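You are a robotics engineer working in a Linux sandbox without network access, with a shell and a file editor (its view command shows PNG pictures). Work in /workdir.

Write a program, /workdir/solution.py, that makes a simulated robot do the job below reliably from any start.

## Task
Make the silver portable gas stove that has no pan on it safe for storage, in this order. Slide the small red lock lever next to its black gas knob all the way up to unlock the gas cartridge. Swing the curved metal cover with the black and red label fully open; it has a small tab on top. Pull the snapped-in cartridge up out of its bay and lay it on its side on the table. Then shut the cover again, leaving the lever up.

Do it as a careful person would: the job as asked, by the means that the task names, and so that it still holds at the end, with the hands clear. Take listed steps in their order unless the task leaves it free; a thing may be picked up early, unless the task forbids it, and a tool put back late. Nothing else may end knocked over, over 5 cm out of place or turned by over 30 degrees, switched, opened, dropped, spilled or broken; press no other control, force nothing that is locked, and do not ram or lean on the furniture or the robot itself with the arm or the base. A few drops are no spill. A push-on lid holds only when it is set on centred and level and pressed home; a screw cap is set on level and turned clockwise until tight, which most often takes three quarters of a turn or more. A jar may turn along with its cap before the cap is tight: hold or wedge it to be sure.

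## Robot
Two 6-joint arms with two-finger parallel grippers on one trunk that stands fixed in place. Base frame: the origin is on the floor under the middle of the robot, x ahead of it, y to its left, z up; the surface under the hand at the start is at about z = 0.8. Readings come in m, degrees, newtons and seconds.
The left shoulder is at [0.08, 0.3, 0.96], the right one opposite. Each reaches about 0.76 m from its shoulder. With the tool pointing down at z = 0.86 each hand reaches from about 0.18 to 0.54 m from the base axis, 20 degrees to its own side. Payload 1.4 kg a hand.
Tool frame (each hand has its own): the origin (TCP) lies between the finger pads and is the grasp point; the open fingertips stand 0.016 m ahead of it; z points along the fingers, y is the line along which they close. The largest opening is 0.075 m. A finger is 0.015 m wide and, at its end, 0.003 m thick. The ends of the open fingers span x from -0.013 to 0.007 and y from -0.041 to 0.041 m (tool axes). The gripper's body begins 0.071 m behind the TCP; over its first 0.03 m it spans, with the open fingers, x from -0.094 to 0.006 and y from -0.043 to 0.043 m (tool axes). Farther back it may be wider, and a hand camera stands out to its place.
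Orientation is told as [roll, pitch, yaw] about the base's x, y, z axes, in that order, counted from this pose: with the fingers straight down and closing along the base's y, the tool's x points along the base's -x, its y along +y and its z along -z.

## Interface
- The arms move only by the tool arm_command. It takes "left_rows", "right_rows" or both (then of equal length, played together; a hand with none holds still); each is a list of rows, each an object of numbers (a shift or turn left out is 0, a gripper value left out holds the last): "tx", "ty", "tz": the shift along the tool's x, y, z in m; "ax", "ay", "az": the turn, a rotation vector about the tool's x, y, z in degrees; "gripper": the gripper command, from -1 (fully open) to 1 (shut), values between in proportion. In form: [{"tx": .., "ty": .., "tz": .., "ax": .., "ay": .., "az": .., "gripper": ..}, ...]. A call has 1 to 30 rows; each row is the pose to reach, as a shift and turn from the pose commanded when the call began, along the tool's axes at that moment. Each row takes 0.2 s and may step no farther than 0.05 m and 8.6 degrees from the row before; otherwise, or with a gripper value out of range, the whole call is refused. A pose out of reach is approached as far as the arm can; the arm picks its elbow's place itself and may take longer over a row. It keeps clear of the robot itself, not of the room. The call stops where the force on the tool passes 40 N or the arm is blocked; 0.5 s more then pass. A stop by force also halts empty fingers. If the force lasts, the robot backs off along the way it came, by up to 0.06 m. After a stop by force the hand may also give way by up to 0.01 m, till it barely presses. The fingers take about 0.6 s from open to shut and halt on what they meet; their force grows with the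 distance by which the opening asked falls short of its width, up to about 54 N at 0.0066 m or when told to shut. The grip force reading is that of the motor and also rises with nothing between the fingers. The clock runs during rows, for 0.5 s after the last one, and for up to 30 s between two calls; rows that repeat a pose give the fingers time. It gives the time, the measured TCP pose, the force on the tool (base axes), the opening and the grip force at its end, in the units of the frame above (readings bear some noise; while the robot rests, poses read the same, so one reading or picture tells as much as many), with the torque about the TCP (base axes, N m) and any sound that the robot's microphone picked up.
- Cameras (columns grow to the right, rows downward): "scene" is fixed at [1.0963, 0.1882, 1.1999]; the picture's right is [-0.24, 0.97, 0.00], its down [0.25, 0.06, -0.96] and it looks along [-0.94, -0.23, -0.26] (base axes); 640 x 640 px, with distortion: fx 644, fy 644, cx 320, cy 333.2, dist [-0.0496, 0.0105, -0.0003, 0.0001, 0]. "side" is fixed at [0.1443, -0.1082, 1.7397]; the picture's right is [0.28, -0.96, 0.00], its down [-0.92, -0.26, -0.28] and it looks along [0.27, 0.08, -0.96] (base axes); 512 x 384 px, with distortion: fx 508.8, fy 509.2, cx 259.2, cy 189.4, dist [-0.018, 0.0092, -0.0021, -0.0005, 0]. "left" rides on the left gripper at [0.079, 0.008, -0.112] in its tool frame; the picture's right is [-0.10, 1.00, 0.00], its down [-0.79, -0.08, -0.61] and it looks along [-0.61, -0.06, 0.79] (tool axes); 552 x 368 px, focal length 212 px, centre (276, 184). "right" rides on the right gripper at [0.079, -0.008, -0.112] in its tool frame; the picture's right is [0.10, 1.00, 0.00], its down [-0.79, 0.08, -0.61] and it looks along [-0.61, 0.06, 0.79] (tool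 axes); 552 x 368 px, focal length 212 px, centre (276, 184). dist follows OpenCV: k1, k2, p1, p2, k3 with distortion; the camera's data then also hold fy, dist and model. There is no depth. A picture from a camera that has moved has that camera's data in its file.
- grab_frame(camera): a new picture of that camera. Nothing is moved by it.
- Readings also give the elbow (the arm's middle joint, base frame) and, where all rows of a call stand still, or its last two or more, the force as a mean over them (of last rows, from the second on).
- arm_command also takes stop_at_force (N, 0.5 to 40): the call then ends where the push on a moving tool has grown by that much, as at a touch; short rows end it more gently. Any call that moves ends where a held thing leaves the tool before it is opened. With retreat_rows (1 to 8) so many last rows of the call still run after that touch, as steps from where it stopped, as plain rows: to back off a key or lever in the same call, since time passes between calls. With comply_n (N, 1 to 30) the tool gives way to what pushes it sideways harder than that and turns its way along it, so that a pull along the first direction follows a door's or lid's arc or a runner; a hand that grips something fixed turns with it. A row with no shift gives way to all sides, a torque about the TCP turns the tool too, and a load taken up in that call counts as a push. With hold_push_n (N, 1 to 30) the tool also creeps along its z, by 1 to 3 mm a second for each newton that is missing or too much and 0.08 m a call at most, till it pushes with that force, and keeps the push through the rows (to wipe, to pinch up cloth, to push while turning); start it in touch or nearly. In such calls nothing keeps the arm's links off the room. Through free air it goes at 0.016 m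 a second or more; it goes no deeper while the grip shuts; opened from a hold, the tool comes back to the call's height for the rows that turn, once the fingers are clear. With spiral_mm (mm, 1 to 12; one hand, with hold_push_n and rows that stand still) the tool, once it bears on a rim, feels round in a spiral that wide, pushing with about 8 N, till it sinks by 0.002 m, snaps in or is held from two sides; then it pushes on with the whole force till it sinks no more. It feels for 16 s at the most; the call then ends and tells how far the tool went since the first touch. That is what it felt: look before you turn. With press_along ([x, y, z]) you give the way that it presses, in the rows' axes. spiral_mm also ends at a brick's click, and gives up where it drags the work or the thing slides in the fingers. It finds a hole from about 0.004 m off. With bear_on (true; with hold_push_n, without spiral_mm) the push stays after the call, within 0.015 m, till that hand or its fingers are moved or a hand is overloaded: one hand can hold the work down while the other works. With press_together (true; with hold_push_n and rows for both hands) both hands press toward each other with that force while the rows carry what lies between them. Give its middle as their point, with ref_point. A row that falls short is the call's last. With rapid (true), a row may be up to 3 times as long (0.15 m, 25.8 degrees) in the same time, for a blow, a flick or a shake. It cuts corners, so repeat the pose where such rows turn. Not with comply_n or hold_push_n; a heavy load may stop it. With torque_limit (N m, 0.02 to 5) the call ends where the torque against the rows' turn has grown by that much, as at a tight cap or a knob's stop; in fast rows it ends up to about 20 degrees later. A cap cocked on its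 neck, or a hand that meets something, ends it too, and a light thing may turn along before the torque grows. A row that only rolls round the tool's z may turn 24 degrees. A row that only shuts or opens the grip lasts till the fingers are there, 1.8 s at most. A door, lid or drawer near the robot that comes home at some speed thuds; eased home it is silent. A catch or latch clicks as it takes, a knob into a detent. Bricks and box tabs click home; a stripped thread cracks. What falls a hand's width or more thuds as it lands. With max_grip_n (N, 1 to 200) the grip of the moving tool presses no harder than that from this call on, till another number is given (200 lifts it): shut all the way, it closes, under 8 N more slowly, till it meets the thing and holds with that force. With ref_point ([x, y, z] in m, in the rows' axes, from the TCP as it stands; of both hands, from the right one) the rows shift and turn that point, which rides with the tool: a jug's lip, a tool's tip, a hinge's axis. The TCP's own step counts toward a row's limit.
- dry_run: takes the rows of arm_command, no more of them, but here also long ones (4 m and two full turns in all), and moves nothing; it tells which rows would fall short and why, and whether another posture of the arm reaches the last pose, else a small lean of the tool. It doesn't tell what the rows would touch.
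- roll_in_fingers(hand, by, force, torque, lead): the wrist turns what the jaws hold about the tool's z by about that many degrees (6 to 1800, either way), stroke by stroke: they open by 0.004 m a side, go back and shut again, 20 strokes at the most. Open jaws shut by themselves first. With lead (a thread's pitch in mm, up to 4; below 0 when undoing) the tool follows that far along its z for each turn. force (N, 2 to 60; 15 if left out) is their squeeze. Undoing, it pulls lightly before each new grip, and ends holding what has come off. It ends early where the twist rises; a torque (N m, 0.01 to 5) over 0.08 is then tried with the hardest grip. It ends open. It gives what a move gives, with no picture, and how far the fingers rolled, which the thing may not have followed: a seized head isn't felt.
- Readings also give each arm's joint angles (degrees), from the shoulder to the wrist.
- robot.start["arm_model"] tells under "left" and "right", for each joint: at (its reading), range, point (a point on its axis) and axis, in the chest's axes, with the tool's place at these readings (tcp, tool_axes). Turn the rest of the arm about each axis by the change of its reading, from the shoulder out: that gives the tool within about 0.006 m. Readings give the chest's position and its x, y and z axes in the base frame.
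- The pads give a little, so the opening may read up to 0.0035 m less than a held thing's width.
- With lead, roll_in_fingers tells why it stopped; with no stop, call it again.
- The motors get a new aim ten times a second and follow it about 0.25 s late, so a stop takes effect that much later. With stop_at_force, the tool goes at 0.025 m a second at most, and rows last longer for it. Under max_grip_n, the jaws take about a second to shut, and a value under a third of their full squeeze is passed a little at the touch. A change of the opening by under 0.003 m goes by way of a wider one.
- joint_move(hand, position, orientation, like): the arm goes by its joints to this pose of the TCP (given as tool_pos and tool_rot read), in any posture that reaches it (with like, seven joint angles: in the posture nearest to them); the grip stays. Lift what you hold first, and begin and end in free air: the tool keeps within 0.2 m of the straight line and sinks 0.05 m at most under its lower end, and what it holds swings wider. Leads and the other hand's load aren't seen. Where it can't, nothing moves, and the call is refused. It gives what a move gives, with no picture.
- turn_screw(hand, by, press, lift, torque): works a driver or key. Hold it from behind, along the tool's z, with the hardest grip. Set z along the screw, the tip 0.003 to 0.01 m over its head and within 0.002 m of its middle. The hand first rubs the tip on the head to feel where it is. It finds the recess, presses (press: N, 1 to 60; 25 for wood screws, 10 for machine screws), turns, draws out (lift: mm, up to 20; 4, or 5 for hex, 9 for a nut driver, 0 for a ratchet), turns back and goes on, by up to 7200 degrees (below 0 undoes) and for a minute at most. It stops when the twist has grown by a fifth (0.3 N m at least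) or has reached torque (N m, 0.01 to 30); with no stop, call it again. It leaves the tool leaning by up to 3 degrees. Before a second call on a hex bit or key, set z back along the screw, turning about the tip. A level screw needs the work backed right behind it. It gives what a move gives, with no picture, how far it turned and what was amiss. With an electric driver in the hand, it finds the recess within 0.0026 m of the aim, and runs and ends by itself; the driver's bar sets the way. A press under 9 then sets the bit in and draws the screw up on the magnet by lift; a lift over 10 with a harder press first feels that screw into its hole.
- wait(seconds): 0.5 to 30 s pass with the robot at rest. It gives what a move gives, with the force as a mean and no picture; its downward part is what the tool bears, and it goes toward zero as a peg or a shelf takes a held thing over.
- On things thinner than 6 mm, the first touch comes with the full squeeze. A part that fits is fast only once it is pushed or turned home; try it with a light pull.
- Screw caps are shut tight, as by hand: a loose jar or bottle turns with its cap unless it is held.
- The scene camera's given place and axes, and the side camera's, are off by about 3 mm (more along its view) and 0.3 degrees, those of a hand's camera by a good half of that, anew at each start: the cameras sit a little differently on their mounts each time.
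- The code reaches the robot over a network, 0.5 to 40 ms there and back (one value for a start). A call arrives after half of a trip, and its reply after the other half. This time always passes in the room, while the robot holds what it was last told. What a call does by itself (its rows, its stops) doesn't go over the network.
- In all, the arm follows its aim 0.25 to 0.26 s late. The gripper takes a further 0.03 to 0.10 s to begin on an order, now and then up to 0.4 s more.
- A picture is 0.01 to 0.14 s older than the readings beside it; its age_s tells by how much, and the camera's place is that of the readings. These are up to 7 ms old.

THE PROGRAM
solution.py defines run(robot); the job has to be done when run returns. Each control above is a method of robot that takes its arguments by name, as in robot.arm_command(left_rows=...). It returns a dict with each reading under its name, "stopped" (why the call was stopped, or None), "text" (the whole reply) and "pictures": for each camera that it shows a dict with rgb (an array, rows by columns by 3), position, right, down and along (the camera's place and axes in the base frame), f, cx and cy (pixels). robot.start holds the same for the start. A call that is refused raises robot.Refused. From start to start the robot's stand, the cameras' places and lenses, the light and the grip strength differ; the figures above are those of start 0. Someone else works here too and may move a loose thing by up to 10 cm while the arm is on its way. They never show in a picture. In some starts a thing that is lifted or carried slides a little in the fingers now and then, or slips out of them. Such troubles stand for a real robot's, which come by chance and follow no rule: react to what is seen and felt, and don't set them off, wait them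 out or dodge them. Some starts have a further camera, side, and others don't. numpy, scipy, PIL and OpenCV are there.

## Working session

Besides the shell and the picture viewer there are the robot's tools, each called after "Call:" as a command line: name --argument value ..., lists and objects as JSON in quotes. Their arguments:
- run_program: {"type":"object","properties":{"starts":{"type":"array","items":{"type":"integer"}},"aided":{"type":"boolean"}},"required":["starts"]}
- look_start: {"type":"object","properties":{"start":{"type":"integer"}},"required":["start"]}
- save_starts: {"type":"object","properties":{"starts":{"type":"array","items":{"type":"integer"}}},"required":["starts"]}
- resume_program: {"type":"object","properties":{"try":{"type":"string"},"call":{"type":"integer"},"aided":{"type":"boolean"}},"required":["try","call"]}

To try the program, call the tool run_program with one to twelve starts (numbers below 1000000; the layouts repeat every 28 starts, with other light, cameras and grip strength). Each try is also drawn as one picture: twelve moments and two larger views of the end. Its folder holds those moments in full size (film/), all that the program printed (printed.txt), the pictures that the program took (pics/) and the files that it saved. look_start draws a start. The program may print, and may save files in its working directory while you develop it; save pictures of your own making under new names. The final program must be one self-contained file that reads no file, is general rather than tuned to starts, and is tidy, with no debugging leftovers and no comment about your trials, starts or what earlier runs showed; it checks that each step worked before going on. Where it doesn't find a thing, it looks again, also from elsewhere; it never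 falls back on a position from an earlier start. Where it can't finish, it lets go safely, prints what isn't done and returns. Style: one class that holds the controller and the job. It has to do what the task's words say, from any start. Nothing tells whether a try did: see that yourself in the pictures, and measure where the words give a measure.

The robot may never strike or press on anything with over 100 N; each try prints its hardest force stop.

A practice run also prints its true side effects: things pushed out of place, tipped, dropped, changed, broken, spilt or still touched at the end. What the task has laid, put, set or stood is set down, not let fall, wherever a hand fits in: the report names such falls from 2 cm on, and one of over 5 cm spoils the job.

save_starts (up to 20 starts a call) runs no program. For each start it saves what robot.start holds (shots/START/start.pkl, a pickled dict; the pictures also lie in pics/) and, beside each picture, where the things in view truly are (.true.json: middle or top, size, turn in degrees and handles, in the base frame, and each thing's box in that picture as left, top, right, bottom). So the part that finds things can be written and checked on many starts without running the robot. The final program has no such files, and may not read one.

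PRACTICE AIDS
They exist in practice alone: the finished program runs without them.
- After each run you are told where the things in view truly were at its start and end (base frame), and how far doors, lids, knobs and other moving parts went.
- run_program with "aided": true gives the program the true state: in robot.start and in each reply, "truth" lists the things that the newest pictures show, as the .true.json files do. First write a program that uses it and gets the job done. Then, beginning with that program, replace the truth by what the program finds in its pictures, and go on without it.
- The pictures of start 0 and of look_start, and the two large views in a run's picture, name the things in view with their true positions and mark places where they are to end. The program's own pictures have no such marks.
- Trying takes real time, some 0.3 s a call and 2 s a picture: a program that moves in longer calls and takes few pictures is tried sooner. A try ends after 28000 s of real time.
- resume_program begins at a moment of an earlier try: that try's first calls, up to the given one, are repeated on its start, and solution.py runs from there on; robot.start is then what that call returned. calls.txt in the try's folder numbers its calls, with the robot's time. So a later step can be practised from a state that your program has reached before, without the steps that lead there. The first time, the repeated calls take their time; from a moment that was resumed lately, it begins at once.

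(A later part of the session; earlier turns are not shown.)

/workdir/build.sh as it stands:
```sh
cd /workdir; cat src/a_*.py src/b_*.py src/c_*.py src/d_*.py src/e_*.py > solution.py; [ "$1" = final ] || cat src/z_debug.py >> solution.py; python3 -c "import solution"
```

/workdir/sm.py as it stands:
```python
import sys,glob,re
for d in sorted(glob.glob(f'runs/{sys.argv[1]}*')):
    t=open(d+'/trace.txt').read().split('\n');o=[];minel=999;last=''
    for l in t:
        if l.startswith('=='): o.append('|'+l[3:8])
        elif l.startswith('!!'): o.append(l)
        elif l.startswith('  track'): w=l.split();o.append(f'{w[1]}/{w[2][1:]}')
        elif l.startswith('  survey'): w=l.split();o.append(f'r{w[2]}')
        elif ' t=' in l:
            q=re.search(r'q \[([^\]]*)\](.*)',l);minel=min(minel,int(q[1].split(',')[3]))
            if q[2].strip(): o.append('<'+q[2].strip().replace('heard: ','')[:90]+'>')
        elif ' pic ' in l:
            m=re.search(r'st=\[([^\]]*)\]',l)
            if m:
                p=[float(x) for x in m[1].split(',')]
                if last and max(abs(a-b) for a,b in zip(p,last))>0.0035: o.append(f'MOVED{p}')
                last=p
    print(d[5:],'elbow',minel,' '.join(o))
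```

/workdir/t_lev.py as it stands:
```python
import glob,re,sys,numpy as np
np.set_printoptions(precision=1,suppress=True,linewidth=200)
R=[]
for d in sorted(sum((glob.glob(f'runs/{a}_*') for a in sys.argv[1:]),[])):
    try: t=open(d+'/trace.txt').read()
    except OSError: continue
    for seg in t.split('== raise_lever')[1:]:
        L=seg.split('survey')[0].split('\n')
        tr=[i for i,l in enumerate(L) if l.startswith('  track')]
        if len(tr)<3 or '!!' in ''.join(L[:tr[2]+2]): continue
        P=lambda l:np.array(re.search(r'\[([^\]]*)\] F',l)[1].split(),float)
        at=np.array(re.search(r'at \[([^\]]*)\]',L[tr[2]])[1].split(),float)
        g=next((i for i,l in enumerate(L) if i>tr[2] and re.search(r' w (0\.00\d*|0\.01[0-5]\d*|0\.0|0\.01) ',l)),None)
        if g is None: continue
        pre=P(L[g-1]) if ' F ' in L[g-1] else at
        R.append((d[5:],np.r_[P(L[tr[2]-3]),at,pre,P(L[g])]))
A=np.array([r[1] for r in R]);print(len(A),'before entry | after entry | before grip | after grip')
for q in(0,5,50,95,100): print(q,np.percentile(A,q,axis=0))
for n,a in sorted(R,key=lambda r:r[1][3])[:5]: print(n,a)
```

Call:
run_program --starts '[565,573,23,29,20,28]' --aided true

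```text
start 565: the program ran to its end; ended at 30 s after 27 calls; force stops 0; side effects: none; picture: runs/038_start565/film.png
truly, at the start (base frame, m): spare gas stove lock lever middle [0.476, -0.017, 0.832], slid to 0.026 (shut 0.0, open 0.026); spare gas stove cartridge lid middle [0.606, -0.06, 0.873], turned to -0.0 degrees (shut 0.0, open 105.0); spare gas stove middle [0.6, 0.052, 0.849], turned -90.0 degrees; spare gas stove gas knob middle [0.477, -0.054, 0.847], turned to -0.0 degrees (shut 0.0, open -150.0); gas cartridge middle [0.61, -0.049, 0.852], turned -90.0 degrees
truly, at the end (base frame, m): spare gas stove lock lever middle [0.477, -0.017, 0.858], slid to 0.0 (shut 0.0, open 0.026); spare gas stove cartridge lid middle [0.607, -0.061, 0.873], turned to -0.0 degrees (shut 0.0, open 105.0); spare gas stove middle [0.601, 0.052, 0.849], turned -90.0 degrees; spare gas stove gas knob middle [0.477, -0.054, 0.847], turned to -0.0 degrees (shut 0.0, open -150.0); gas cartridge middle [0.61, -0.049, 0.852], turned -90.0 degrees
truly, parts that move: spare gas stove lock lever slides from 0 (shut) to 26 (open) mm: 26 at the start, -0 to 26 on the way, 0 at the end; spare gas stove cartridge lid turns from 0 (shut) to 105 (open) degrees: -0 at the start, -0 to -0 on the way, -0 at the end; spare gas stove gas knob turns from 0 (shut) to -150 (open) degrees: -0 at the start, -0 to -0 on the way, -0 at the end
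Not done: open the cover, move the cartridge, shut the cover

start 573: the program ran to its end; ended at 34 s after 30 calls; force stops 0; side effects: none; picture: runs/038_start573/film.png
truly, at the start (base frame, m): spare gas stove lock lever middle [0.376, -0.017, 0.832], slid to 0.026 (shut 0.0, open 0.026); spare gas stove cartridge lid middle [0.506, -0.06, 0.873], turned to -0.0 degrees (shut 0.0, open 105.0); spare gas stove middle [0.5, 0.052, 0.849], turned -90.0 degrees; spare gas stove gas knob middle [0.377, -0.054, 0.847], turned to -0.0 degrees (shut 0.0, open -150.0); gas cartridge middle [0.51, -0.049, 0.852], turned -90.0 degrees; steel bowl middle [0.64, -0.595, 0.83], turned 90.0 degrees; tea towel middle [0.75, 0.518, 0.803], its own corners [[0.934, 0.435, 0.801], [0.932, 0.439, 0.803], [0.926, 0.437, 0.804], [0.921, 0.436, 0.806]], 27% lying open
truly, at the end (base frame, m): spare gas stove lock lever middle [0.378, -0.018, 0.858], slid to -0.0 (shut 0.0, open 0.026); spare gas stove cartridge lid middle [0.508, -0.061, 0.873], turned to -0.0 degrees (shut 0.0, open 105.0); spare gas stove middle [0.501, 0.052, 0.849], turned -90.0 degrees; spare gas stove gas knob middle [0.378, -0.055, 0.847], turned to -0.0 degrees (shut 0.0, open -150.0); gas cartridge middle [0.511, -0.049, 0.852], turned -90.0 degrees; tea towel middle [0.75, 0.518, 0.803], its own corners [[0.934, 0.435, 0.801], [0.932, 0.439, 0.803], [0.926, 0.437, 0.804], [0.921, 0.436, 0.806]], 27% lying open
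truly, parts that move: spare gas stove lock lever slides from 0 (shut) to 26 (open) mm: 26 at the start, -0 to 26 on the way, -0 at the end; spare gas stove cartridge lid turns from 0 (shut) to 105 (open) degrees: -0 at the start, -0 to -0 on the way, -0 at the end; spare gas stove gas knob turns from 0 (shut) to -150 (open) degrees: -0 at the start, -0 to -0 on the way, -0 at the end
Not done: open the cover, move the cartridge, shut the cover

start 23: the program ran to its end; ended at 31 s after 28 calls; force stops 0; side effects: none; picture: runs/038_start23/film.png
truly, at the start (base frame, m): spare gas stove lock lever middle [0.426, -0.017, 0.832], slid to 0.026 (shut 0.0, open 0.026); spare gas stove cartridge lid middle [0.556, -0.06, 0.873], turned to -0.0 degrees (shut 0.0, open 105.0); spare gas stove middle [0.55, 0.052, 0.849], turned -90.0 degrees; spare gas stove gas knob middle [0.427, -0.054, 0.847], turned to -0.0 degrees (shut 0.0, open -150.0); gas cartridge middle [0.56, -0.049, 0.852], turned -90.0 degrees; steel bowl middle [0.69, -0.595, 0.83], turned 90.0 degrees
truly, at the end (base frame, m): spare gas stove lock lever middle [0.427, -0.017, 0.858], slid to 0.0003 (shut 0.0, open 0.026); spare gas stove cartridge lid middle [0.557, -0.061, 0.873], turned to -0.0 degrees (shut 0.0, open 105.0); spare gas stove middle [0.551, 0.052, 0.849], turned -90.0 degrees; spare gas stove gas knob middle [0.428, -0.054, 0.847], turned to -0.0 degrees (shut 0.0, open -150.0); gas cartridge middle [0.561, -0.049, 0.852], turned -90.0 degrees
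truly, parts that move: spare gas stove lock lever slides from 0 (shut) to 26 (open) mm: 26 at the start, -0 to 26 on the way, 0.3 at the end; spare gas stove cartridge lid turns from 0 (shut) to 105 (open) degrees: -0 at the start, -0 to -0 on the way, -0 at the end; spare gas stove gas knob turns from 0 (shut) to -150 (open) degrees: -0 at the start, -0 to -0 on the way, -0 at the end
Not done: open the cover, move the cartridge, shut the cover

start 29: the program ran to its end; ended at 31 s after 28 calls; force stops 0; side effects: none; picture: runs/038_start29/film.png
truly, at the start (base frame, m): spare gas stove lock lever middle [0.476, -0.017, 0.832], slid to 0.026 (shut 0.0, open 0.026); spare gas stove cartridge lid middle [0.606, -0.06, 0.873], turned to -0.0 degrees (shut 0.0, open 105.0); spare gas stove middle [0.6, 0.052, 0.849], turned -90.0 degrees; spare gas stove gas knob middle [0.477, -0.054, 0.847], turned to -0.0 degrees (shut 0.0, open -150.0); gas cartridge middle [0.61, -0.049, 0.852], turned -90.0 degrees
truly, at the end (base frame, m): spare gas stove lock lever middle [0.477, -0.017, 0.858], slid to 0.0003 (shut 0.0, open 0.026); spare gas stove cartridge lid middle [0.607, -0.061, 0.873], turned to -0.0 degrees (shut 0.0, open 105.0); spare gas stove middle [0.601, 0.052, 0.849], turned -90.0 degrees; spare gas stove gas knob middle [0.478, -0.054, 0.847], turned to -0.0 degrees (shut 0.0, open -150.0); gas cartridge middle [0.61, -0.049, 0.852], turned -90.0 degrees
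truly, parts that move: spare gas stove lock lever slides from 0 (shut) to 26 (open) mm: 26 at the start, -0 to 26 on the way, 0.3 at the end; spare gas stove cartridge lid turns from 0 (shut) to 105 (open) degrees: -0 at the start, -0 to -0 on the way, -0 at the end; spare gas stove gas knob turns from 0 (shut) to -150 (open) degrees: -0 at the start, -0 to -0 on the way, -0 at the end
Not done: open the cover, move the cartridge, shut the cover

start 20: the program ran to its end; ended at 29 s after 26 calls; force stops 0; side effects: none; picture: runs/038_start20/film.png
truly, at the start (base frame, m): spare gas stove lock lever middle [0.426, -0.017, 0.832], slid to 0.026 (shut 0.0, open 0.026); spare gas stove cartridge lid middle [0.556, -0.06, 0.873], turned to -0.0 degrees (shut 0.0, open 105.0); spare gas stove middle [0.55, 0.052, 0.849], turned -90.0 degrees; spare gas stove gas knob middle [0.427, -0.054, 0.847], turned to -0.0 degrees (shut 0.0, open -150.0); gas cartridge middle [0.56, -0.049, 0.852], turned -90.0 degrees; steel bowl middle [0.69, -0.595, 0.83], turned 90.0 degrees
truly, at the end (base frame, m): spare gas stove lock lever middle [0.426, -0.017, 0.858], slid to -0.0 (shut 0.0, open 0.026); spare gas stove cartridge lid middle [0.556, -0.06, 0.873], turned to -0.0 degrees (shut 0.0, open 105.0); spare gas stove middle [0.55, 0.052, 0.849], turned -90.0 degrees; spare gas stove gas knob middle [0.427, -0.054, 0.847], turned to -0.0 degrees (shut 0.0, open -150.0); gas cartridge middle [0.56, -0.049, 0.852], turned -90.0 degrees
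truly, parts that move: spare gas stove lock lever slides from 0 (shut) to 26 (open) mm: 26 at the start, -0 to 26 on the way, -0 at the end; spare gas stove cartridge lid turns from 0 (shut) to 105 (open) degrees: -0 at the start, -0 to -0 on the way, -0 at the end; spare gas stove gas knob turns from 0 (shut) to -150 (open) degrees: -0 at the start, -0 to -0 on the way, -0 at the end
Not done: open the cover, move the cartridge, shut the cover

start 28: the program ran to its end; ended at 29 s after 26 calls; force stops 0; side effects: none; picture: runs/038_start28/film.png
truly, at the start (base frame, m): spare gas stove lock lever middle [0.376, -0.067, 0.832], slid to 0.026 (shut 0.0, open 0.026); spare gas stove cartridge lid middle [0.506, -0.11, 0.873], turned to -0.0 degrees (shut 0.0, open 105.0); spare gas stove middle [0.5, 0.002, 0.849], turned -90.0 degrees; spare gas stove gas knob middle [0.377, -0.104, 0.847], turned to -0.0 degrees (shut 0.0, open -150.0); gas cartridge middle [0.51, -0.099, 0.852], turned -90.0 degrees; tea towel middle [0.75, 0.468, 0.803], its own corners [[0.934, 0.385, 0.801], [0.932, 0.389, 0.803], [0.926, 0.387, 0.804], [0.921, 0.386, 0.806]], 27% lying open; steel bowl middle [0.64, -0.645, 0.83], turned 90.0 degrees
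truly, at the end (base frame, m): spare gas stove lock lever middle [0.377, -0.067, 0.858], slid to 0.0 (shut 0.0, open 0.026); spare gas stove cartridge lid middle [0.507, -0.111, 0.873], turned to -0.0 degrees (shut 0.0, open 105.0); spare gas stove middle [0.501, 0.002, 0.849], turned -90.0 degrees; spare gas stove gas knob middle [0.378, -0.104, 0.847], turned to -0.0 degrees (shut 0.0, open -150.0); gas cartridge middle [0.511, -0.099, 0.852], turned -90.0 degrees; tea towel middle [0.75, 0.468, 0.803], its own corners [[0.934, 0.385, 0.801], [0.932, 0.389, 0.803], [0.926, 0.387, 0.804], [0.921, 0.386, 0.806]], 27% lying open
truly, parts that move: spare gas stove lock lever slides from 0 (shut) to 26 (open) mm: 26 at the start, -0 to 26 on the way, 0 at the end; spare gas stove cartridge lid turns from 0 (shut) to 105 (open) degrees: -0 at the start, -0 to -0 on the way, -0 at the end; spare gas stove gas knob turns from 0 (shut) to -150 (open) degrees: -0 at the start, -0 to -0 on the way, -0 at the end
Not done: open the cover, move the cartridge, shut the cover
```

```bash
cd /workdir && sh build.sh final; python3 t_lev.py 038; python3 sm.py 038
```

```text
6 before entry | after entry | before grip | after grip
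0 [-160.6  -72.1   40.5 -138.6  -73.    33.6 -137.3  -71.4   33.7 -135.9  -69.5   34.8]
5 [-160.5  -72.1   41.  -138.6  -72.7   33.6 -137.2  -71.1   33.9 -135.8  -69.3   34.8]
50 [-159.9  -71.8   42.7 -138.1  -70.7   35.2 -136.3  -68.9   34.9 -135.2  -67.9   36. ]
95 [-159.5  -71.1   43.5 -136.4  -65.4   36.6 -134.7  -67.6   35.8 -134.   -67.2   37.5]
100 [-159.5  -71.1   43.7 -136.3  -65.3   36.7 -134.4  -67.6   35.8 -133.9  -67.1   37.7]
038_start23 [-160.   -72.    40.5 -138.6  -71.6   35.2 -136.7  -68.1   34.5 -135.   -67.6   35.9]
038_start29 [-160.3  -72.1   42.7 -138.6  -65.3   36.7 -135.4  -67.6   35.8 -133.9  -67.1   36.2]
038_start20 [-160.6  -71.8   42.6 -138.3  -65.7   36.3 -135.9  -67.6   35.8 -135.9  -67.6   34.8]
038_start573 [-159.9  -71.2   42.9 -137.9  -71.5   33.8 -137.3  -71.4   33.7 -135.5  -69.5   36.8]
038_start565 [-159.6  -71.1   42.4 -136.7  -69.8   35.2 -136.7  -69.8   35.2 -135.7  -68.3   37.7]
038_start20 elbow 62 222/.93 221/.92 r0.0 |raise 118/.94 118/.97 103/.98 <click> 222/.94 222/.94 r26.0
038_start23 elbow 63 205/.85 205/.85 r0.0 |raise 135/.92 122/.97 99/.95 <click> 203/.85 203/.85 r26.0
038_start28 elbow 63 210/.84 209/.83 r1.0 |raise 155/.95 124/.98 100/.98 <click> 219/.91 219/.91 r26.0
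038_start29 elbow 56 206/.92 207/.92 r0.0 |raise 129/.93 117/.98 100/.96 <click> 205/.85 205/.85 r26.0
038_start565 elbow 56 216/.96 217/.96 r0.0 |raise 139/.95 123/.98 100/.96 <click> 217/.92 218/.92 r26.0
038_start573 elbow 63 214/.82 215/.82 r0.0 |raise 158/.97 121/.97 96/.93 <click> 216/.9 216/.9 r26.0
```

```bash
cd /workdir && sh build.sh final && cp solution.py dev/final_039.py && diff dev/final_030.py solution.py | head -50; tail -4 solution.py; awk 'length>120' solution.py
```

```text
28c28
< LEVER = np.array([-135.0, -69.0, 34.0])
---
> LEVER = np.array([-135.0, -69.0, 35.0])
623,624c623,624
<         def pinch(offset):
<             return hand(LEVER + self.rise * Z + offset, 70, spin=90, yaw=5)
---
>         def pinch(back=0, above=0):
>             return hand(LEVER + (self.rise + above) * Z, 70, spin=90, yaw=5) @ pose(-back * Z)
626,627c626,627
<         gate = hand((-175, -70, 130), 45, spin=60)
<         self.move(gate, pinch((-45, 0, 35)), opening=20)
---
>         gate, gap = hand((-175, -70, 130), 45, spin=60), 24
>         self.move(gate, pinch(48, 18), opening=gap)
629c629
<         self.nudge(pinch((-26, 0, 3)), step=15)
---
>         self.nudge(pinch(28), step=15)
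631,632c631,632
<         self.settle(pinch((-24, 0, 2)))
<         self.nudge(pinch((0, 0, 0)), step=6)
---
>         self.settle(pinch(26, -1))
>         self.nudge(pinch(), step=6)
634,635c634,637
<         self.settle(pinch((0, 0, 0)), 2, 2)
<         self.grip(0, force=10)
---
>         stopped_short = self.here()[0, 3] < LEVER[0] - 10
>         if not stopped_short:
>             self.settle(pinch(), 2, 2)
>             self.grip(0, force=10)
644c646
<         self.grip(20)
---
>         self.grip(gap)


def run(robot):
    StoveJob(robot).run()
```

Call:
run_program --starts '[1400,1401,1402,1403,28004,28005,28010,28011,700012,700017,700020,700025]'

```text
start 1400: the program ran to its end; ended at 139 s after 107 calls; force stops 0; side effects: none; picture: runs/039_start1400/film.png
truly, at the start (base frame, m): spare gas stove lock lever middle [0.376, -0.067, 0.832], slid to 0.026 (shut 0.0, open 0.026); spare gas stove cartridge lid middle [0.506, -0.11, 0.873], turned to -0.0 degrees (shut 0.0, open 105.0); spare gas stove middle [0.5, 0.002, 0.849], turned -90.0 degrees; spare gas stove gas knob middle [0.377, -0.104, 0.847], turned to -0.0 degrees (shut 0.0, open -150.0); gas cartridge middle [0.51, -0.099, 0.852], turned -90.0 degrees; tea towel middle [0.75, 0.468, 0.803], its own corners [[0.934, 0.385, 0.801], [0.932, 0.389, 0.803], [0.926, 0.387, 0.804], [0.921, 0.386, 0.806]], 27% lying open; steel bowl middle [0.64, -0.645, 0.83], turned 90.0 degrees
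truly, at the end (base frame, m): spare gas stove lock lever middle [0.376, -0.067, 0.858], slid to 0.0002 (shut 0.0, open 0.026); spare gas stove cartridge lid middle [0.506, -0.11, 0.873], turned to -0.0 degrees (shut 0.0, open 105.0); spare gas stove middle [0.5, 0.002, 0.849], turned -90.0 degrees; spare gas stove gas knob middle [0.376, -0.104, 0.847], turned to -0.0 degrees (shut 0.0, open -150.0); gas cartridge middle [0.489, -0.328, 0.833], turned 90.0 degrees; tea towel middle [0.75, 0.468, 0.803], its own corners [[0.934, 0.385, 0.801], [0.932, 0.389, 0.803], [0.926, 0.387, 0.804], [0.921, 0.386, 0.806]], 27% lying open
truly, parts that move: spare gas stove lock lever slides from 0 (shut) to 26 (open) mm: 26 at the start, -0 to 26 on the way, 0.2 at the end; spare gas stove cartridge lid turns from 0 (shut) to 105 (open) degrees: -0 at the start, -0 to 105 on the way, -0 at the end; spare gas stove gas knob turns from 0 (shut) to -150 (open) degrees: -0 at the start, -0 to -0 on the way, -0 at the end
Looking again: stopped in row 4 (right hand): the held thing left the tool; the commanded pose is now the measured one
Done: lever up, cartridge on the table, cover shut.

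start 1401: the program ran to its end; ended at 112 s after 92 calls; force stops 0; side effects: none; picture: runs/039_start1401/film.png
truly, at the start (base frame, m): spare gas stove lock lever middle [0.476, -0.017, 0.832], slid to 0.026 (shut 0.0, open 0.026); spare gas stove cartridge lid middle [0.606, -0.06, 0.873], turned to -0.0 degrees (shut 0.0, open 105.0); spare gas stove middle [0.6, 0.052, 0.849], turned -90.0 degrees; spare gas stove gas knob middle [0.477, -0.054, 0.847], turned to -0.0 degrees (shut 0.0, open -150.0); gas cartridge middle [0.61, -0.049, 0.852], turned -90.0 degrees
truly, at the end (base frame, m): spare gas stove lock lever middle [0.472, -0.014, 0.858], slid to 0.0 (shut 0.0, open 0.026); spare gas stove cartridge lid middle [0.601, -0.06, 0.873], turned to -0.0 degrees (shut 0.0, open 105.0); spare gas stove middle [0.598, 0.052, 0.849], turned -91.0 degrees; spare gas stove gas knob middle [0.472, -0.051, 0.847], turned to -0.0 degrees (shut 0.0, open -150.0); gas cartridge middle [0.61, -0.276, 0.833], turned -89.0 degrees
truly, parts that move: spare gas stove lock lever slides from 0 (shut) to 26 (open) mm: 26 at the start, -0 to 26 on the way, 0 at the end; spare gas stove cartridge lid turns from 0 (shut) to 105 (open) degrees: -0 at the start, -0 to 105 on the way, -0 at the end; spare gas stove gas knob turns from 0 (shut) to -150 (open) degrees: -0 at the start, -0 to -0 on the way, -0 at the end
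Done: lever up, cartridge on the table, cover shut.

start 1402: the program ran to its end; ended at 114 s after 92 calls; force stops 0; side effects: none; picture: runs/039_start1402/film.png
truly, at the start (base frame, m): spare gas stove lock lever middle [0.376, -0.017, 0.832], slid to 0.026 (shut 0.0, open 0.026); spare gas stove cartridge lid middle [0.506, -0.06, 0.873], turned to -0.0 degrees (shut 0.0, open 105.0); spare gas stove middle [0.5, 0.052, 0.849], turned -90.0 degrees; spare gas stove gas knob middle [0.377, -0.054, 0.847], turned to -0.0 degrees (shut 0.0, open -150.0); gas cartridge middle [0.51, -0.049, 0.852], turned -90.0 degrees; steel bowl middle [0.64, -0.595, 0.83], turned 90.0 degrees; tea towel middle [0.75, 0.518, 0.803], its own corners [[0.934, 0.435, 0.801], [0.932, 0.439, 0.803], [0.926, 0.437, 0.804], [0.921, 0.436, 0.806]], 27% lying open
truly, at the end (base frame, m): spare gas stove lock lever middle [0.376, -0.017, 0.858], slid to 0.0003 (shut 0.0, open 0.026); spare gas stove cartridge lid middle [0.506, -0.06, 0.873], turned to -0.0 degrees (shut 0.0, open 105.0); spare gas stove middle [0.5, 0.052, 0.849], turned -90.0 degrees; spare gas stove gas knob middle [0.377, -0.054, 0.847], turned to -0.0 degrees (shut 0.0, open -150.0); gas cartridge middle [0.485, -0.272, 0.833], turned -89.0 degrees; tea towel middle [0.75, 0.518, 0.803], its own corners [[0.934, 0.435, 0.801], [0.932, 0.439, 0.803], [0.926, 0.437, 0.804], [0.921, 0.436, 0.806]], 27% lying open
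truly, parts that move: spare gas stove lock lever slides from 0 (shut) to 26 (open) mm: 26 at the start, -0 to 26 on the way, 0.3 at the end; spare gas stove cartridge lid turns from 0 (shut) to 105 (open) degrees: -0 at the start, -0 to 105 on the way, -0 at the end; spare gas stove gas knob turns from 0 (shut) to -150 (open) degrees: -0 at the start, -0 to -0 on the way, -0 at the end
Done: lever up, cartridge on the table, cover shut.

start 1403: the program ran to its end; ended at 135 s after 112 calls; force stops 0; side effects: none; picture: runs/039_start1403/film.png
truly, at the start (base frame, m): spare gas stove lock lever middle [0.426, -0.017, 0.832], slid to 0.026 (shut 0.0, open 0.026); spare gas stove cartridge lid middle [0.556, -0.06, 0.873], turned to -0.0 degrees (shut 0.0, open 105.0); spare gas stove middle [0.55, 0.052, 0.849], turned -90.0 degrees; spare gas stove gas knob middle [0.427, -0.054, 0.847], turned to -0.0 degrees (shut 0.0, open -150.0); gas cartridge middle [0.56, -0.049, 0.852], turned -90.0 degrees; steel bowl middle [0.69, -0.595, 0.83], turned 90.0 degrees
truly, at the end (base frame, m): spare gas stove lock lever middle [0.426, -0.016, 0.858], slid to 0.0001 (shut 0.0, open 0.026); spare gas stove cartridge lid middle [0.556, -0.06, 0.873], turned to -0.0 degrees (shut 0.0, open 105.0); spare gas stove middle [0.55, 0.053, 0.849], turned -90.0 degrees; spare gas stove gas knob middle [0.426, -0.053, 0.847], turned to -0.0 degrees (shut 0.0, open -150.0); gas cartridge middle [0.556, -0.29, 0.832], turned -90.0 degrees
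truly, parts that move: spare gas stove lock lever slides from 0 (shut) to 26 (open) mm: 26 at the start, -0 to 26 on the way, 0.1 at the end; spare gas stove cartridge lid turns from 0 (shut) to 105 (open) degrees: -0 at the start, -0 to 105 on the way, -0 at the end; spare gas stove gas knob turns from 0 (shut) to -150 (open) degrees: -0 at the start, -0 to -0 on the way, -0 at the end
Looking again: stopped in row 1 (right hand): the held thing left the tool; the commanded pose is now the measured one
Done: lever up, cartridge on the table, cover shut.

start 28004: the program ran to its end; ended at 112 s after 88 calls; force stops 0; side effects: none; picture: runs/039_start28004/film.png
truly, at the start (base frame, m): spare gas stove lock lever middle [0.376, -0.067, 0.832], slid to 0.026 (shut 0.0, open 0.026); spare gas stove cartridge lid middle [0.506, -0.11, 0.873], turned to -0.0 degrees (shut 0.0, open 105.0); spare gas stove middle [0.5, 0.002, 0.849], turned -90.0 degrees; spare gas stove gas knob middle [0.377, -0.104, 0.847], turned to -0.0 degrees (shut 0.0, open -150.0); gas cartridge middle [0.51, -0.099, 0.852], turned -90.0 degrees; tea towel middle [0.75, 0.468, 0.803], its own corners [[0.934, 0.385, 0.801], [0.932, 0.389, 0.803], [0.926, 0.387, 0.804], [0.921, 0.386, 0.806]], 27% lying open; steel bowl middle [0.64, -0.645, 0.83], turned 90.0 degrees
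truly, at the end (base frame, m): spare gas stove lock lever middle [0.376, -0.067, 0.858], slid to 0.0002 (shut 0.0, open 0.026); spare gas stove cartridge lid middle [0.506, -0.11, 0.873], turned to -0.0 degrees (shut 0.0, open 105.0); spare gas stove middle [0.5, 0.002, 0.849], turned -90.0 degrees; spare gas stove gas knob middle [0.377, -0.104, 0.847], turned to -0.0 degrees (shut 0.0, open -150.0); gas cartridge middle [0.487, -0.324, 0.833], turned -90.0 degrees; tea towel middle [0.75, 0.468, 0.803], its own corners [[0.934, 0.385, 0.801], [0.932, 0.389, 0.803], [0.926, 0.387, 0.804], [0.921, 0.386, 0.806]], 27% lying open
truly, parts that move: spare gas stove lock lever slides from 0 (shut) to 26 (open) mm: 26 at the start, -0 to 26 on the way, 0.2 at the end; spare gas stove cartridge lid turns from 0 (shut) to 105 (open) degrees: -0 at the start, -0 to 105 on the way, -0 at the end; spare gas stove gas knob turns from 0 (shut) to -150 (open) degrees: -0 at the start, -0 to -0 on the way, -0 at the end
Done: lever up, cartridge on the table, cover shut.

start 28005: the program ran to its end; ended at 111 s after 90 calls; force stops 0; side effects: none; picture: runs/039_start28005/film.png
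truly, at the start (base frame, m): spare gas stove lock lever middle [0.476, -0.017, 0.832], slid to 0.026 (shut 0.0, open 0.026); spare gas stove cartridge lid middle [0.606, -0.06, 0.873], turned to -0.0 degrees (shut 0.0, open 105.0); spare gas stove middle [0.6, 0.052, 0.849], turned -90.0 degrees; spare gas stove gas knob middle [0.477, -0.054, 0.847], turned to -0.0 degrees (shut 0.0, open -150.0); gas cartridge middle [0.61, -0.049, 0.852], turned -90.0 degrees
truly, at the end (base frame, m): spare gas stove lock lever middle [0.472, -0.014, 0.858], slid to 0.0 (shut 0.0, open 0.026); spare gas stove cartridge lid middle [0.601, -0.06, 0.873], turned to -0.0 degrees (shut 0.0, open 105.0); spare gas stove middle [0.597, 0.052, 0.849], turned -91.0 degrees; spare gas stove gas knob middle [0.471, -0.051, 0.847], turned to -0.0 degrees (shut 0.0, open -150.0); gas cartridge middle [0.606, -0.27, 0.832], turned -90.0 degrees
truly, parts that move: spare gas stove lock lever slides from 0 (shut) to 26 (open) mm: 26 at the start, 0 to 26 on the way, 0 at the end; spare gas stove cartridge lid turns from 0 (shut) to 105 (open) degrees: -0 at the start, -0 to 105 on the way, -0 at the end; spare gas stove gas knob turns from 0 (shut) to -150 (open) degrees: -0 at the start, -0 to -0 on the way, -0 at the end
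Done: lever up, cartridge on the table, cover shut.

start 28010: the program ran to its end; ended at 114 s after 89 calls; force stops 0; side effects: none; picture: runs/039_start28010/film.png
truly, at the start (base frame, m): spare gas stove lock lever middle [0.376, -0.017, 0.832], slid to 0.026 (shut 0.0, open 0.026); spare gas stove cartridge lid middle [0.506, -0.06, 0.873], turned to -0.0 degrees (shut 0.0, open 105.0); spare gas stove middle [0.5, 0.052, 0.849], turned -90.0 degrees; spare gas stove gas knob middle [0.377, -0.054, 0.847], turned to -0.0 degrees (shut 0.0, open -150.0); gas cartridge middle [0.51, -0.049, 0.852], turned -90.0 degrees; steel bowl middle [0.64, -0.595, 0.83], turned 90.0 degrees; tea towel middle [0.75, 0.518, 0.803], its own corners [[0.934, 0.435, 0.801], [0.932, 0.439, 0.803], [0.926, 0.437, 0.804], [0.921, 0.436, 0.806]], 27% lying open
truly, at the end (base frame, m): spare gas stove lock lever middle [0.376, -0.017, 0.858], slid to 0.0 (shut 0.0, open 0.026); spare gas stove cartridge lid middle [0.506, -0.061, 0.873], turned to -0.0 degrees (shut 0.0, open 105.0); spare gas stove middle [0.5, 0.052, 0.849], turned -90.0 degrees; spare gas stove gas knob middle [0.377, -0.054, 0.847], turned to -0.0 degrees (shut 0.0, open -150.0); gas cartridge middle [0.491, -0.273, 0.833], turned -90.0 degrees; tea towel middle [0.75, 0.518, 0.803], its own corners [[0.934, 0.435, 0.801], [0.932, 0.439, 0.803], [0.926, 0.437, 0.804], [0.921, 0.436, 0.806]], 27% lying open
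truly, parts that move: spare gas stove lock lever slides from 0 (shut) to 26 (open) mm: 26 at the start, -0 to 26 on the way, 0 at the end; spare gas stove cartridge lid turns from 0 (shut) to 105 (open) degrees: -0 at the start, -0 to 105 on the way, -0 at the end; spare gas stove gas knob turns from 0 (shut) to -150 (open) degrees: -0 at the start, -0 to -0 on the way, -0 at the end
Done: lever up, cartridge on the table, cover shut.

start 28011: the program ran to its end; ended at 115 s after 93 calls; force stops 0; side effects: none; picture: runs/039_start28011/film.png
truly, at the start (base frame, m): spare gas stove lock lever middle [0.426, -0.017, 0.832], slid to 0.026 (shut 0.0, open 0.026); spare gas stove cartridge lid middle [0.556, -0.06, 0.873], turned to -0.0 degrees (shut 0.0, open 105.0); spare gas stove middle [0.55, 0.052, 0.849], turned -90.0 degrees; spare gas stove gas knob middle [0.427, -0.054, 0.847], turned to -0.0 degrees (shut 0.0, open -150.0); gas cartridge middle [0.56, -0.049, 0.852], turned -90.0 degrees; steel bowl middle [0.69, -0.595, 0.83], turned 90.0 degrees
truly, at the end (base frame, m): spare gas stove lock lever middle [0.425, -0.015, 0.858], slid to 0.0003 (shut 0.0, open 0.026); spare gas stove cartridge lid middle [0.555, -0.06, 0.873], turned to -0.0 degrees (shut 0.0, open 105.0); spare gas stove middle [0.549, 0.053, 0.849], turned -90.0 degrees; spare gas stove gas knob middle [0.425, -0.053, 0.847], turned to -0.0 degrees (shut 0.0, open -150.0); gas cartridge middle [0.547, -0.272, 0.833], turned -89.0 degrees
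truly, parts that move: spare gas stove lock lever slides from 0 (shut) to 26 (open) mm: 26 at the start, -0 to 26 on the way, 0.3 at the end; spare gas stove cartridge lid turns from 0 (shut) to 105 (open) degrees: -0 at the start, -0 to 105 on the way, -0 at the end; spare gas stove gas knob turns from 0 (shut) to -150 (open) degrees: -0 at the start, -0 to -0 on the way, -0 at the end
Done: lever up, cartridge on the table, cover shut.

start 700012: the program ran to its end; ended at 114 s after 90 calls; force stops 0; side effects: none; picture: runs/039_start700012/film.png
truly, at the start (base frame, m): spare gas stove lock lever middle [0.476, -0.017, 0.832], slid to 0.026 (shut 0.0, open 0.026); spare gas stove cartridge lid middle [0.606, -0.06, 0.873], turned to -0.0 degrees (shut 0.0, open 105.0); spare gas stove middle [0.6, 0.052, 0.849], turned -90.0 degrees; spare gas stove gas knob middle [0.477, -0.054, 0.847], turned to -0.0 degrees (shut 0.0, open -150.0); gas cartridge middle [0.61, -0.049, 0.852], turned -90.0 degrees
truly, at the end (base frame, m): spare gas stove lock lever middle [0.473, -0.014, 0.858], slid to 0.0001 (shut 0.0, open 0.026); spare gas stove cartridge lid middle [0.603, -0.059, 0.873], turned to -0.0 degrees (shut 0.0, open 105.0); spare gas stove middle [0.598, 0.053, 0.849], turned -91.0 degrees; spare gas stove gas knob middle [0.474, -0.051, 0.847], turned to -0.0 degrees (shut 0.0, open -150.0); gas cartridge middle [0.604, -0.279, 0.833], turned -90.0 degrees
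truly, parts that move: spare gas stove lock lever slides from 0 (shut) to 26 (open) mm: 26 at the start, -0 to 26 on the way, 0.1 at the end; spare gas stove cartridge lid turns from 0 (shut) to 105 (open) degrees: -0 at the start, -0 to 105 on the way, -0 at the end; spare gas stove gas knob turns from 0 (shut) to -150 (open) degrees: -0 at the start, -0 to -0 on the way, -0 at the end
Done: lever up, cartridge on the table, cover shut.

start 700017: the program ran to its end; ended at 119 s after 94 calls; force stops 1, the hardest at 40 N; side effects: none; picture: runs/039_start700017/film.png
truly, at the start (base frame, m): spare gas stove lock lever middle [0.376, -0.017, 0.832], slid to 0.026 (shut 0.0, open 0.026); spare gas stove cartridge lid middle [0.506, -0.06, 0.873], turned to -0.0 degrees (shut 0.0, open 105.0); spare gas stove middle [0.5, 0.052, 0.849], turned -90.0 degrees; spare gas stove gas knob middle [0.377, -0.054, 0.847], turned to -0.0 degrees (shut 0.0, open -150.0); gas cartridge middle [0.51, -0.049, 0.852], turned -90.0 degrees; steel bowl middle [0.64, -0.595, 0.83], turned 90.0 degrees; tea towel middle [0.75, 0.518, 0.803], its own corners [[0.934, 0.435, 0.801], [0.932, 0.439, 0.803], [0.926, 0.437, 0.804], [0.921, 0.436, 0.806]], 27% lying open
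truly, at the end (base frame, m): spare gas stove lock lever middle [0.376, -0.017, 0.858], slid to 0.0 (shut 0.0, open 0.026); spare gas stove cartridge lid middle [0.506, -0.06, 0.873], turned to -0.0 degrees (shut 0.0, open 105.0); spare gas stove middle [0.501, 0.052, 0.849], turned -90.0 degrees; spare gas stove gas knob middle [0.377, -0.054, 0.847], turned to -0.0 degrees (shut 0.0, open -150.0); gas cartridge middle [0.483, -0.291, 0.833], turned -89.0 degrees; tea towel middle [0.75, 0.518, 0.803], its own corners [[0.934, 0.435, 0.801], [0.932, 0.439, 0.803], [0.926, 0.437, 0.804], [0.921, 0.436, 0.806]], 27% lying open
truly, parts that move: spare gas stove lock lever slides from 0 (shut) to 26 (open) mm: 26 at the start, -0 to 26 on the way, 0 at the end; spare gas stove cartridge lid turns from 0 (shut) to 105 (open) degrees: -0 at the start, -0 to 105 on the way, -0 at the end; spare gas stove gas knob turns from 0 (shut) to -150 (open) degrees: -0 at the start, -0 to -0 on the way, -0 at the end
Looking again: stopped in row 5 (right hand): the force on the tool passed its limit at 40 N (the readings are from after the stop); the commanded pose is now the measured one
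Done: lever up, cartridge on the table, cover shut.

start 700020: the program ran to its end; ended at 114 s after 91 calls; force stops 0; side effects: none; picture: runs/039_start700020/film.png
truly, at the start (base frame, m): spare gas stove lock lever middle [0.426, -0.017, 0.832], slid to 0.026 (shut 0.0, open 0.026); spare gas stove cartridge lid middle [0.556, -0.06, 0.873], turned to -0.0 degrees (shut 0.0, open 105.0); spare gas stove middle [0.55, 0.052, 0.849], turned -90.0 degrees; spare gas stove gas knob middle [0.427, -0.054, 0.847], turned to -0.0 degrees (shut 0.0, open -150.0); gas cartridge middle [0.56, -0.049, 0.852], turned -90.0 degrees; steel bowl middle [0.69, -0.595, 0.83], turned 90.0 degrees
truly, at the end (base frame, m): spare gas stove lock lever middle [0.421, -0.015, 0.858], slid to 0.0001 (shut 0.0, open 0.026); spare gas stove cartridge lid middle [0.549, -0.062, 0.873], turned to -0.0 degrees (shut 0.0, open 105.0); spare gas stove middle [0.546, 0.05, 0.849], turned -92.0 degrees; spare gas stove gas knob middle [0.42, -0.052, 0.847], turned to -0.0 degrees (shut 0.0, open -150.0); gas cartridge middle [0.542, -0.268, 0.833], turned -89.0 degrees
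truly, parts that move: spare gas stove lock lever slides from 0 (shut) to 26 (open) mm: 26 at the start, -0 to 26 on the way, 0.1 at the end; spare gas stove cartridge lid turns from 0 (shut) to 105 (open) degrees: -0 at the start, -0 to 105 on the way, -0 at the end; spare gas stove gas knob turns from 0 (shut) to -150 (open) degrees: -0 at the start, -0 to -0 on the way, -0 at the end
Done: lever up, cartridge on the table, cover shut.

start 700025: the program ran to its end; ended at 116 s after 95 calls; force stops 0; side effects: none; picture: runs/039_start700025/film.png
truly, at the start (base frame, m): spare gas stove lock lever middle [0.426, -0.017, 0.832], slid to 0.026 (shut 0.0, open 0.026); spare gas stove cartridge lid middle [0.556, -0.06, 0.873], turned to -0.0 degrees (shut 0.0, open 105.0); spare gas stove middle [0.55, 0.052, 0.849], turned -90.0 degrees; spare gas stove gas knob middle [0.427, -0.054, 0.847], turned to -0.0 degrees (shut 0.0, open -150.0); gas cartridge middle [0.56, -0.049, 0.852], turned -90.0 degrees; steel bowl middle [0.69, -0.595, 0.83], turned 90.0 degrees
truly, at the end (base frame, m): spare gas stove lock lever middle [0.425, -0.016, 0.858], slid to 0.0 (shut 0.0, open 0.026); spare gas stove cartridge lid middle [0.555, -0.06, 0.873], turned to -0.0 degrees (shut 0.0, open 105.0); spare gas stove middle [0.55, 0.053, 0.849], turned -90.0 degrees; spare gas stove gas knob middle [0.426, -0.053, 0.847], turned to -0.0 degrees (shut 0.0, open -150.0); gas cartridge middle [0.541, -0.276, 0.833], turned -90.0 degrees
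truly, parts that move: spare gas stove lock lever slides from 0 (shut) to 26 (open) mm: 26 at the start, -0 to 26 on the way, 0 at the end; spare gas stove cartridge lid turns from 0 (shut) to 105 (open) degrees: -0 at the start, -0 to 105 on the way, -0 at the end; spare gas stove gas knob turns from 0 (shut) to -150 (open) degrees: -0 at the start, -0 to -0 on the way, -0 at the end
Done: lever up, cartridge on the table, cover shut.
```

```bash
cd /workdir; cmp solution.py dev/final_039.py && echo same; wc -l solution.py; ls runs/039_start700017; cat runs/039_start700017/printed.txt; cat runs/039_start700017/calls.txt | cut -c1-200
```

```text
same
786 solution.py
calls.txt
film
film.png
pics
printed.txt
solution.py
Looking again: stopped in row 5 (right hand): the force on the tool passed its limit at 40 N (the readings are from after the stop); the commanded pose is now the measured one
Done: lever up, cartridge on the table, cover shut.
1 2.8 s arm_command
2 2.8 s grab_frame
3 8.5 s arm_command
4 8.5 s grab_frame
5 10.1 s arm_command
6 10.1 s grab_frame
7 11.1 s arm_command
8 11.8 s arm_command
9 12.7 s arm_command
10 14.2 s arm_command
11 14.2 s grab_frame
12 15.2 s arm_command
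13 16.8 s arm_command
14 17.5 s arm_command
15 18.2 s arm_command
16 19.6 s arm_command
17 20.3 s arm_command
18 21.1 s arm_command
19 21.8 s arm_command
20 22.5 s arm_command
21 23.2 s arm_command
22 24.1 s arm_command
23 24.9 s arm_command
24 25.8 s arm_command
25 27.1 s arm_command
26 28.9 s arm_command
27 31.5 s arm_command
28 31.5 s grab_frame
29 35.0 s arm_command
30 35.1 s grab_frame
31 36.9 s arm_command
32 37.0 s grab_frame
33 38.6 s arm_command
34 39.4 s arm_command
35 40.5 s arm_command
36 41.8 s arm_command
37 42.8 s arm_command
38 43.7 s arm_command
39 44.6 s arm_command
40 45.6 s arm_command
41 46.5 s arm_command
42 48.1 s arm_command
43 49.5 s arm_command
44 54.0 s arm_command
45 55.2 s arm_command
46 56.9 s arm_command
47 56.9 s grab_frame
48 61.3 s arm_command
49 61.3 s grab_frame
50 63.2 s arm_command
51 63.2 s grab_frame
52 64.3 s arm_command
53 65.0 s arm_command
54 66.1 s arm_command
55 67.5 s arm_command
56 69.0 s arm_command
57 70.4 s arm_command
58 71.3 s arm_command
59 72.3 s arm_command
60 73.4 s arm_command
61 74.5 s arm_command
62 76.1 s arm_command
63 77.9 s arm_command
64 79.2 s arm_command
65 80.3 s arm_command
66 81.2 s arm_command
67 82.2 s arm_command
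68 83.1 s arm_command
69 84.0 s arm_command
70 85.0 s arm_command
71 85.9 s arm_command
72 86.8 s arm_command
73 87.7 s arm_command
74 88.7 s arm_command
75 89.4 s arm_command
76 90.3 s arm_command
77 92.6 s arm_command
78 95.4 s arm_command
79 95.4 s grab_frame
80 99.4 s arm_command
81 99.4 s grab_frame
82 101.7 s arm_command
83 103.2 s arm_command
84 104.7 s arm_command
85 106.5 s arm_command
86 108.2 s arm_command
87 109.5 s arm_command
88 111.0 s arm_command
89 112.2 s arm_command
90 114.1 s arm_command
91 115.0 s arm_command
92 117.2 s arm_command
93 118.9 s arm_command
94 118.9 s grab_frame
```

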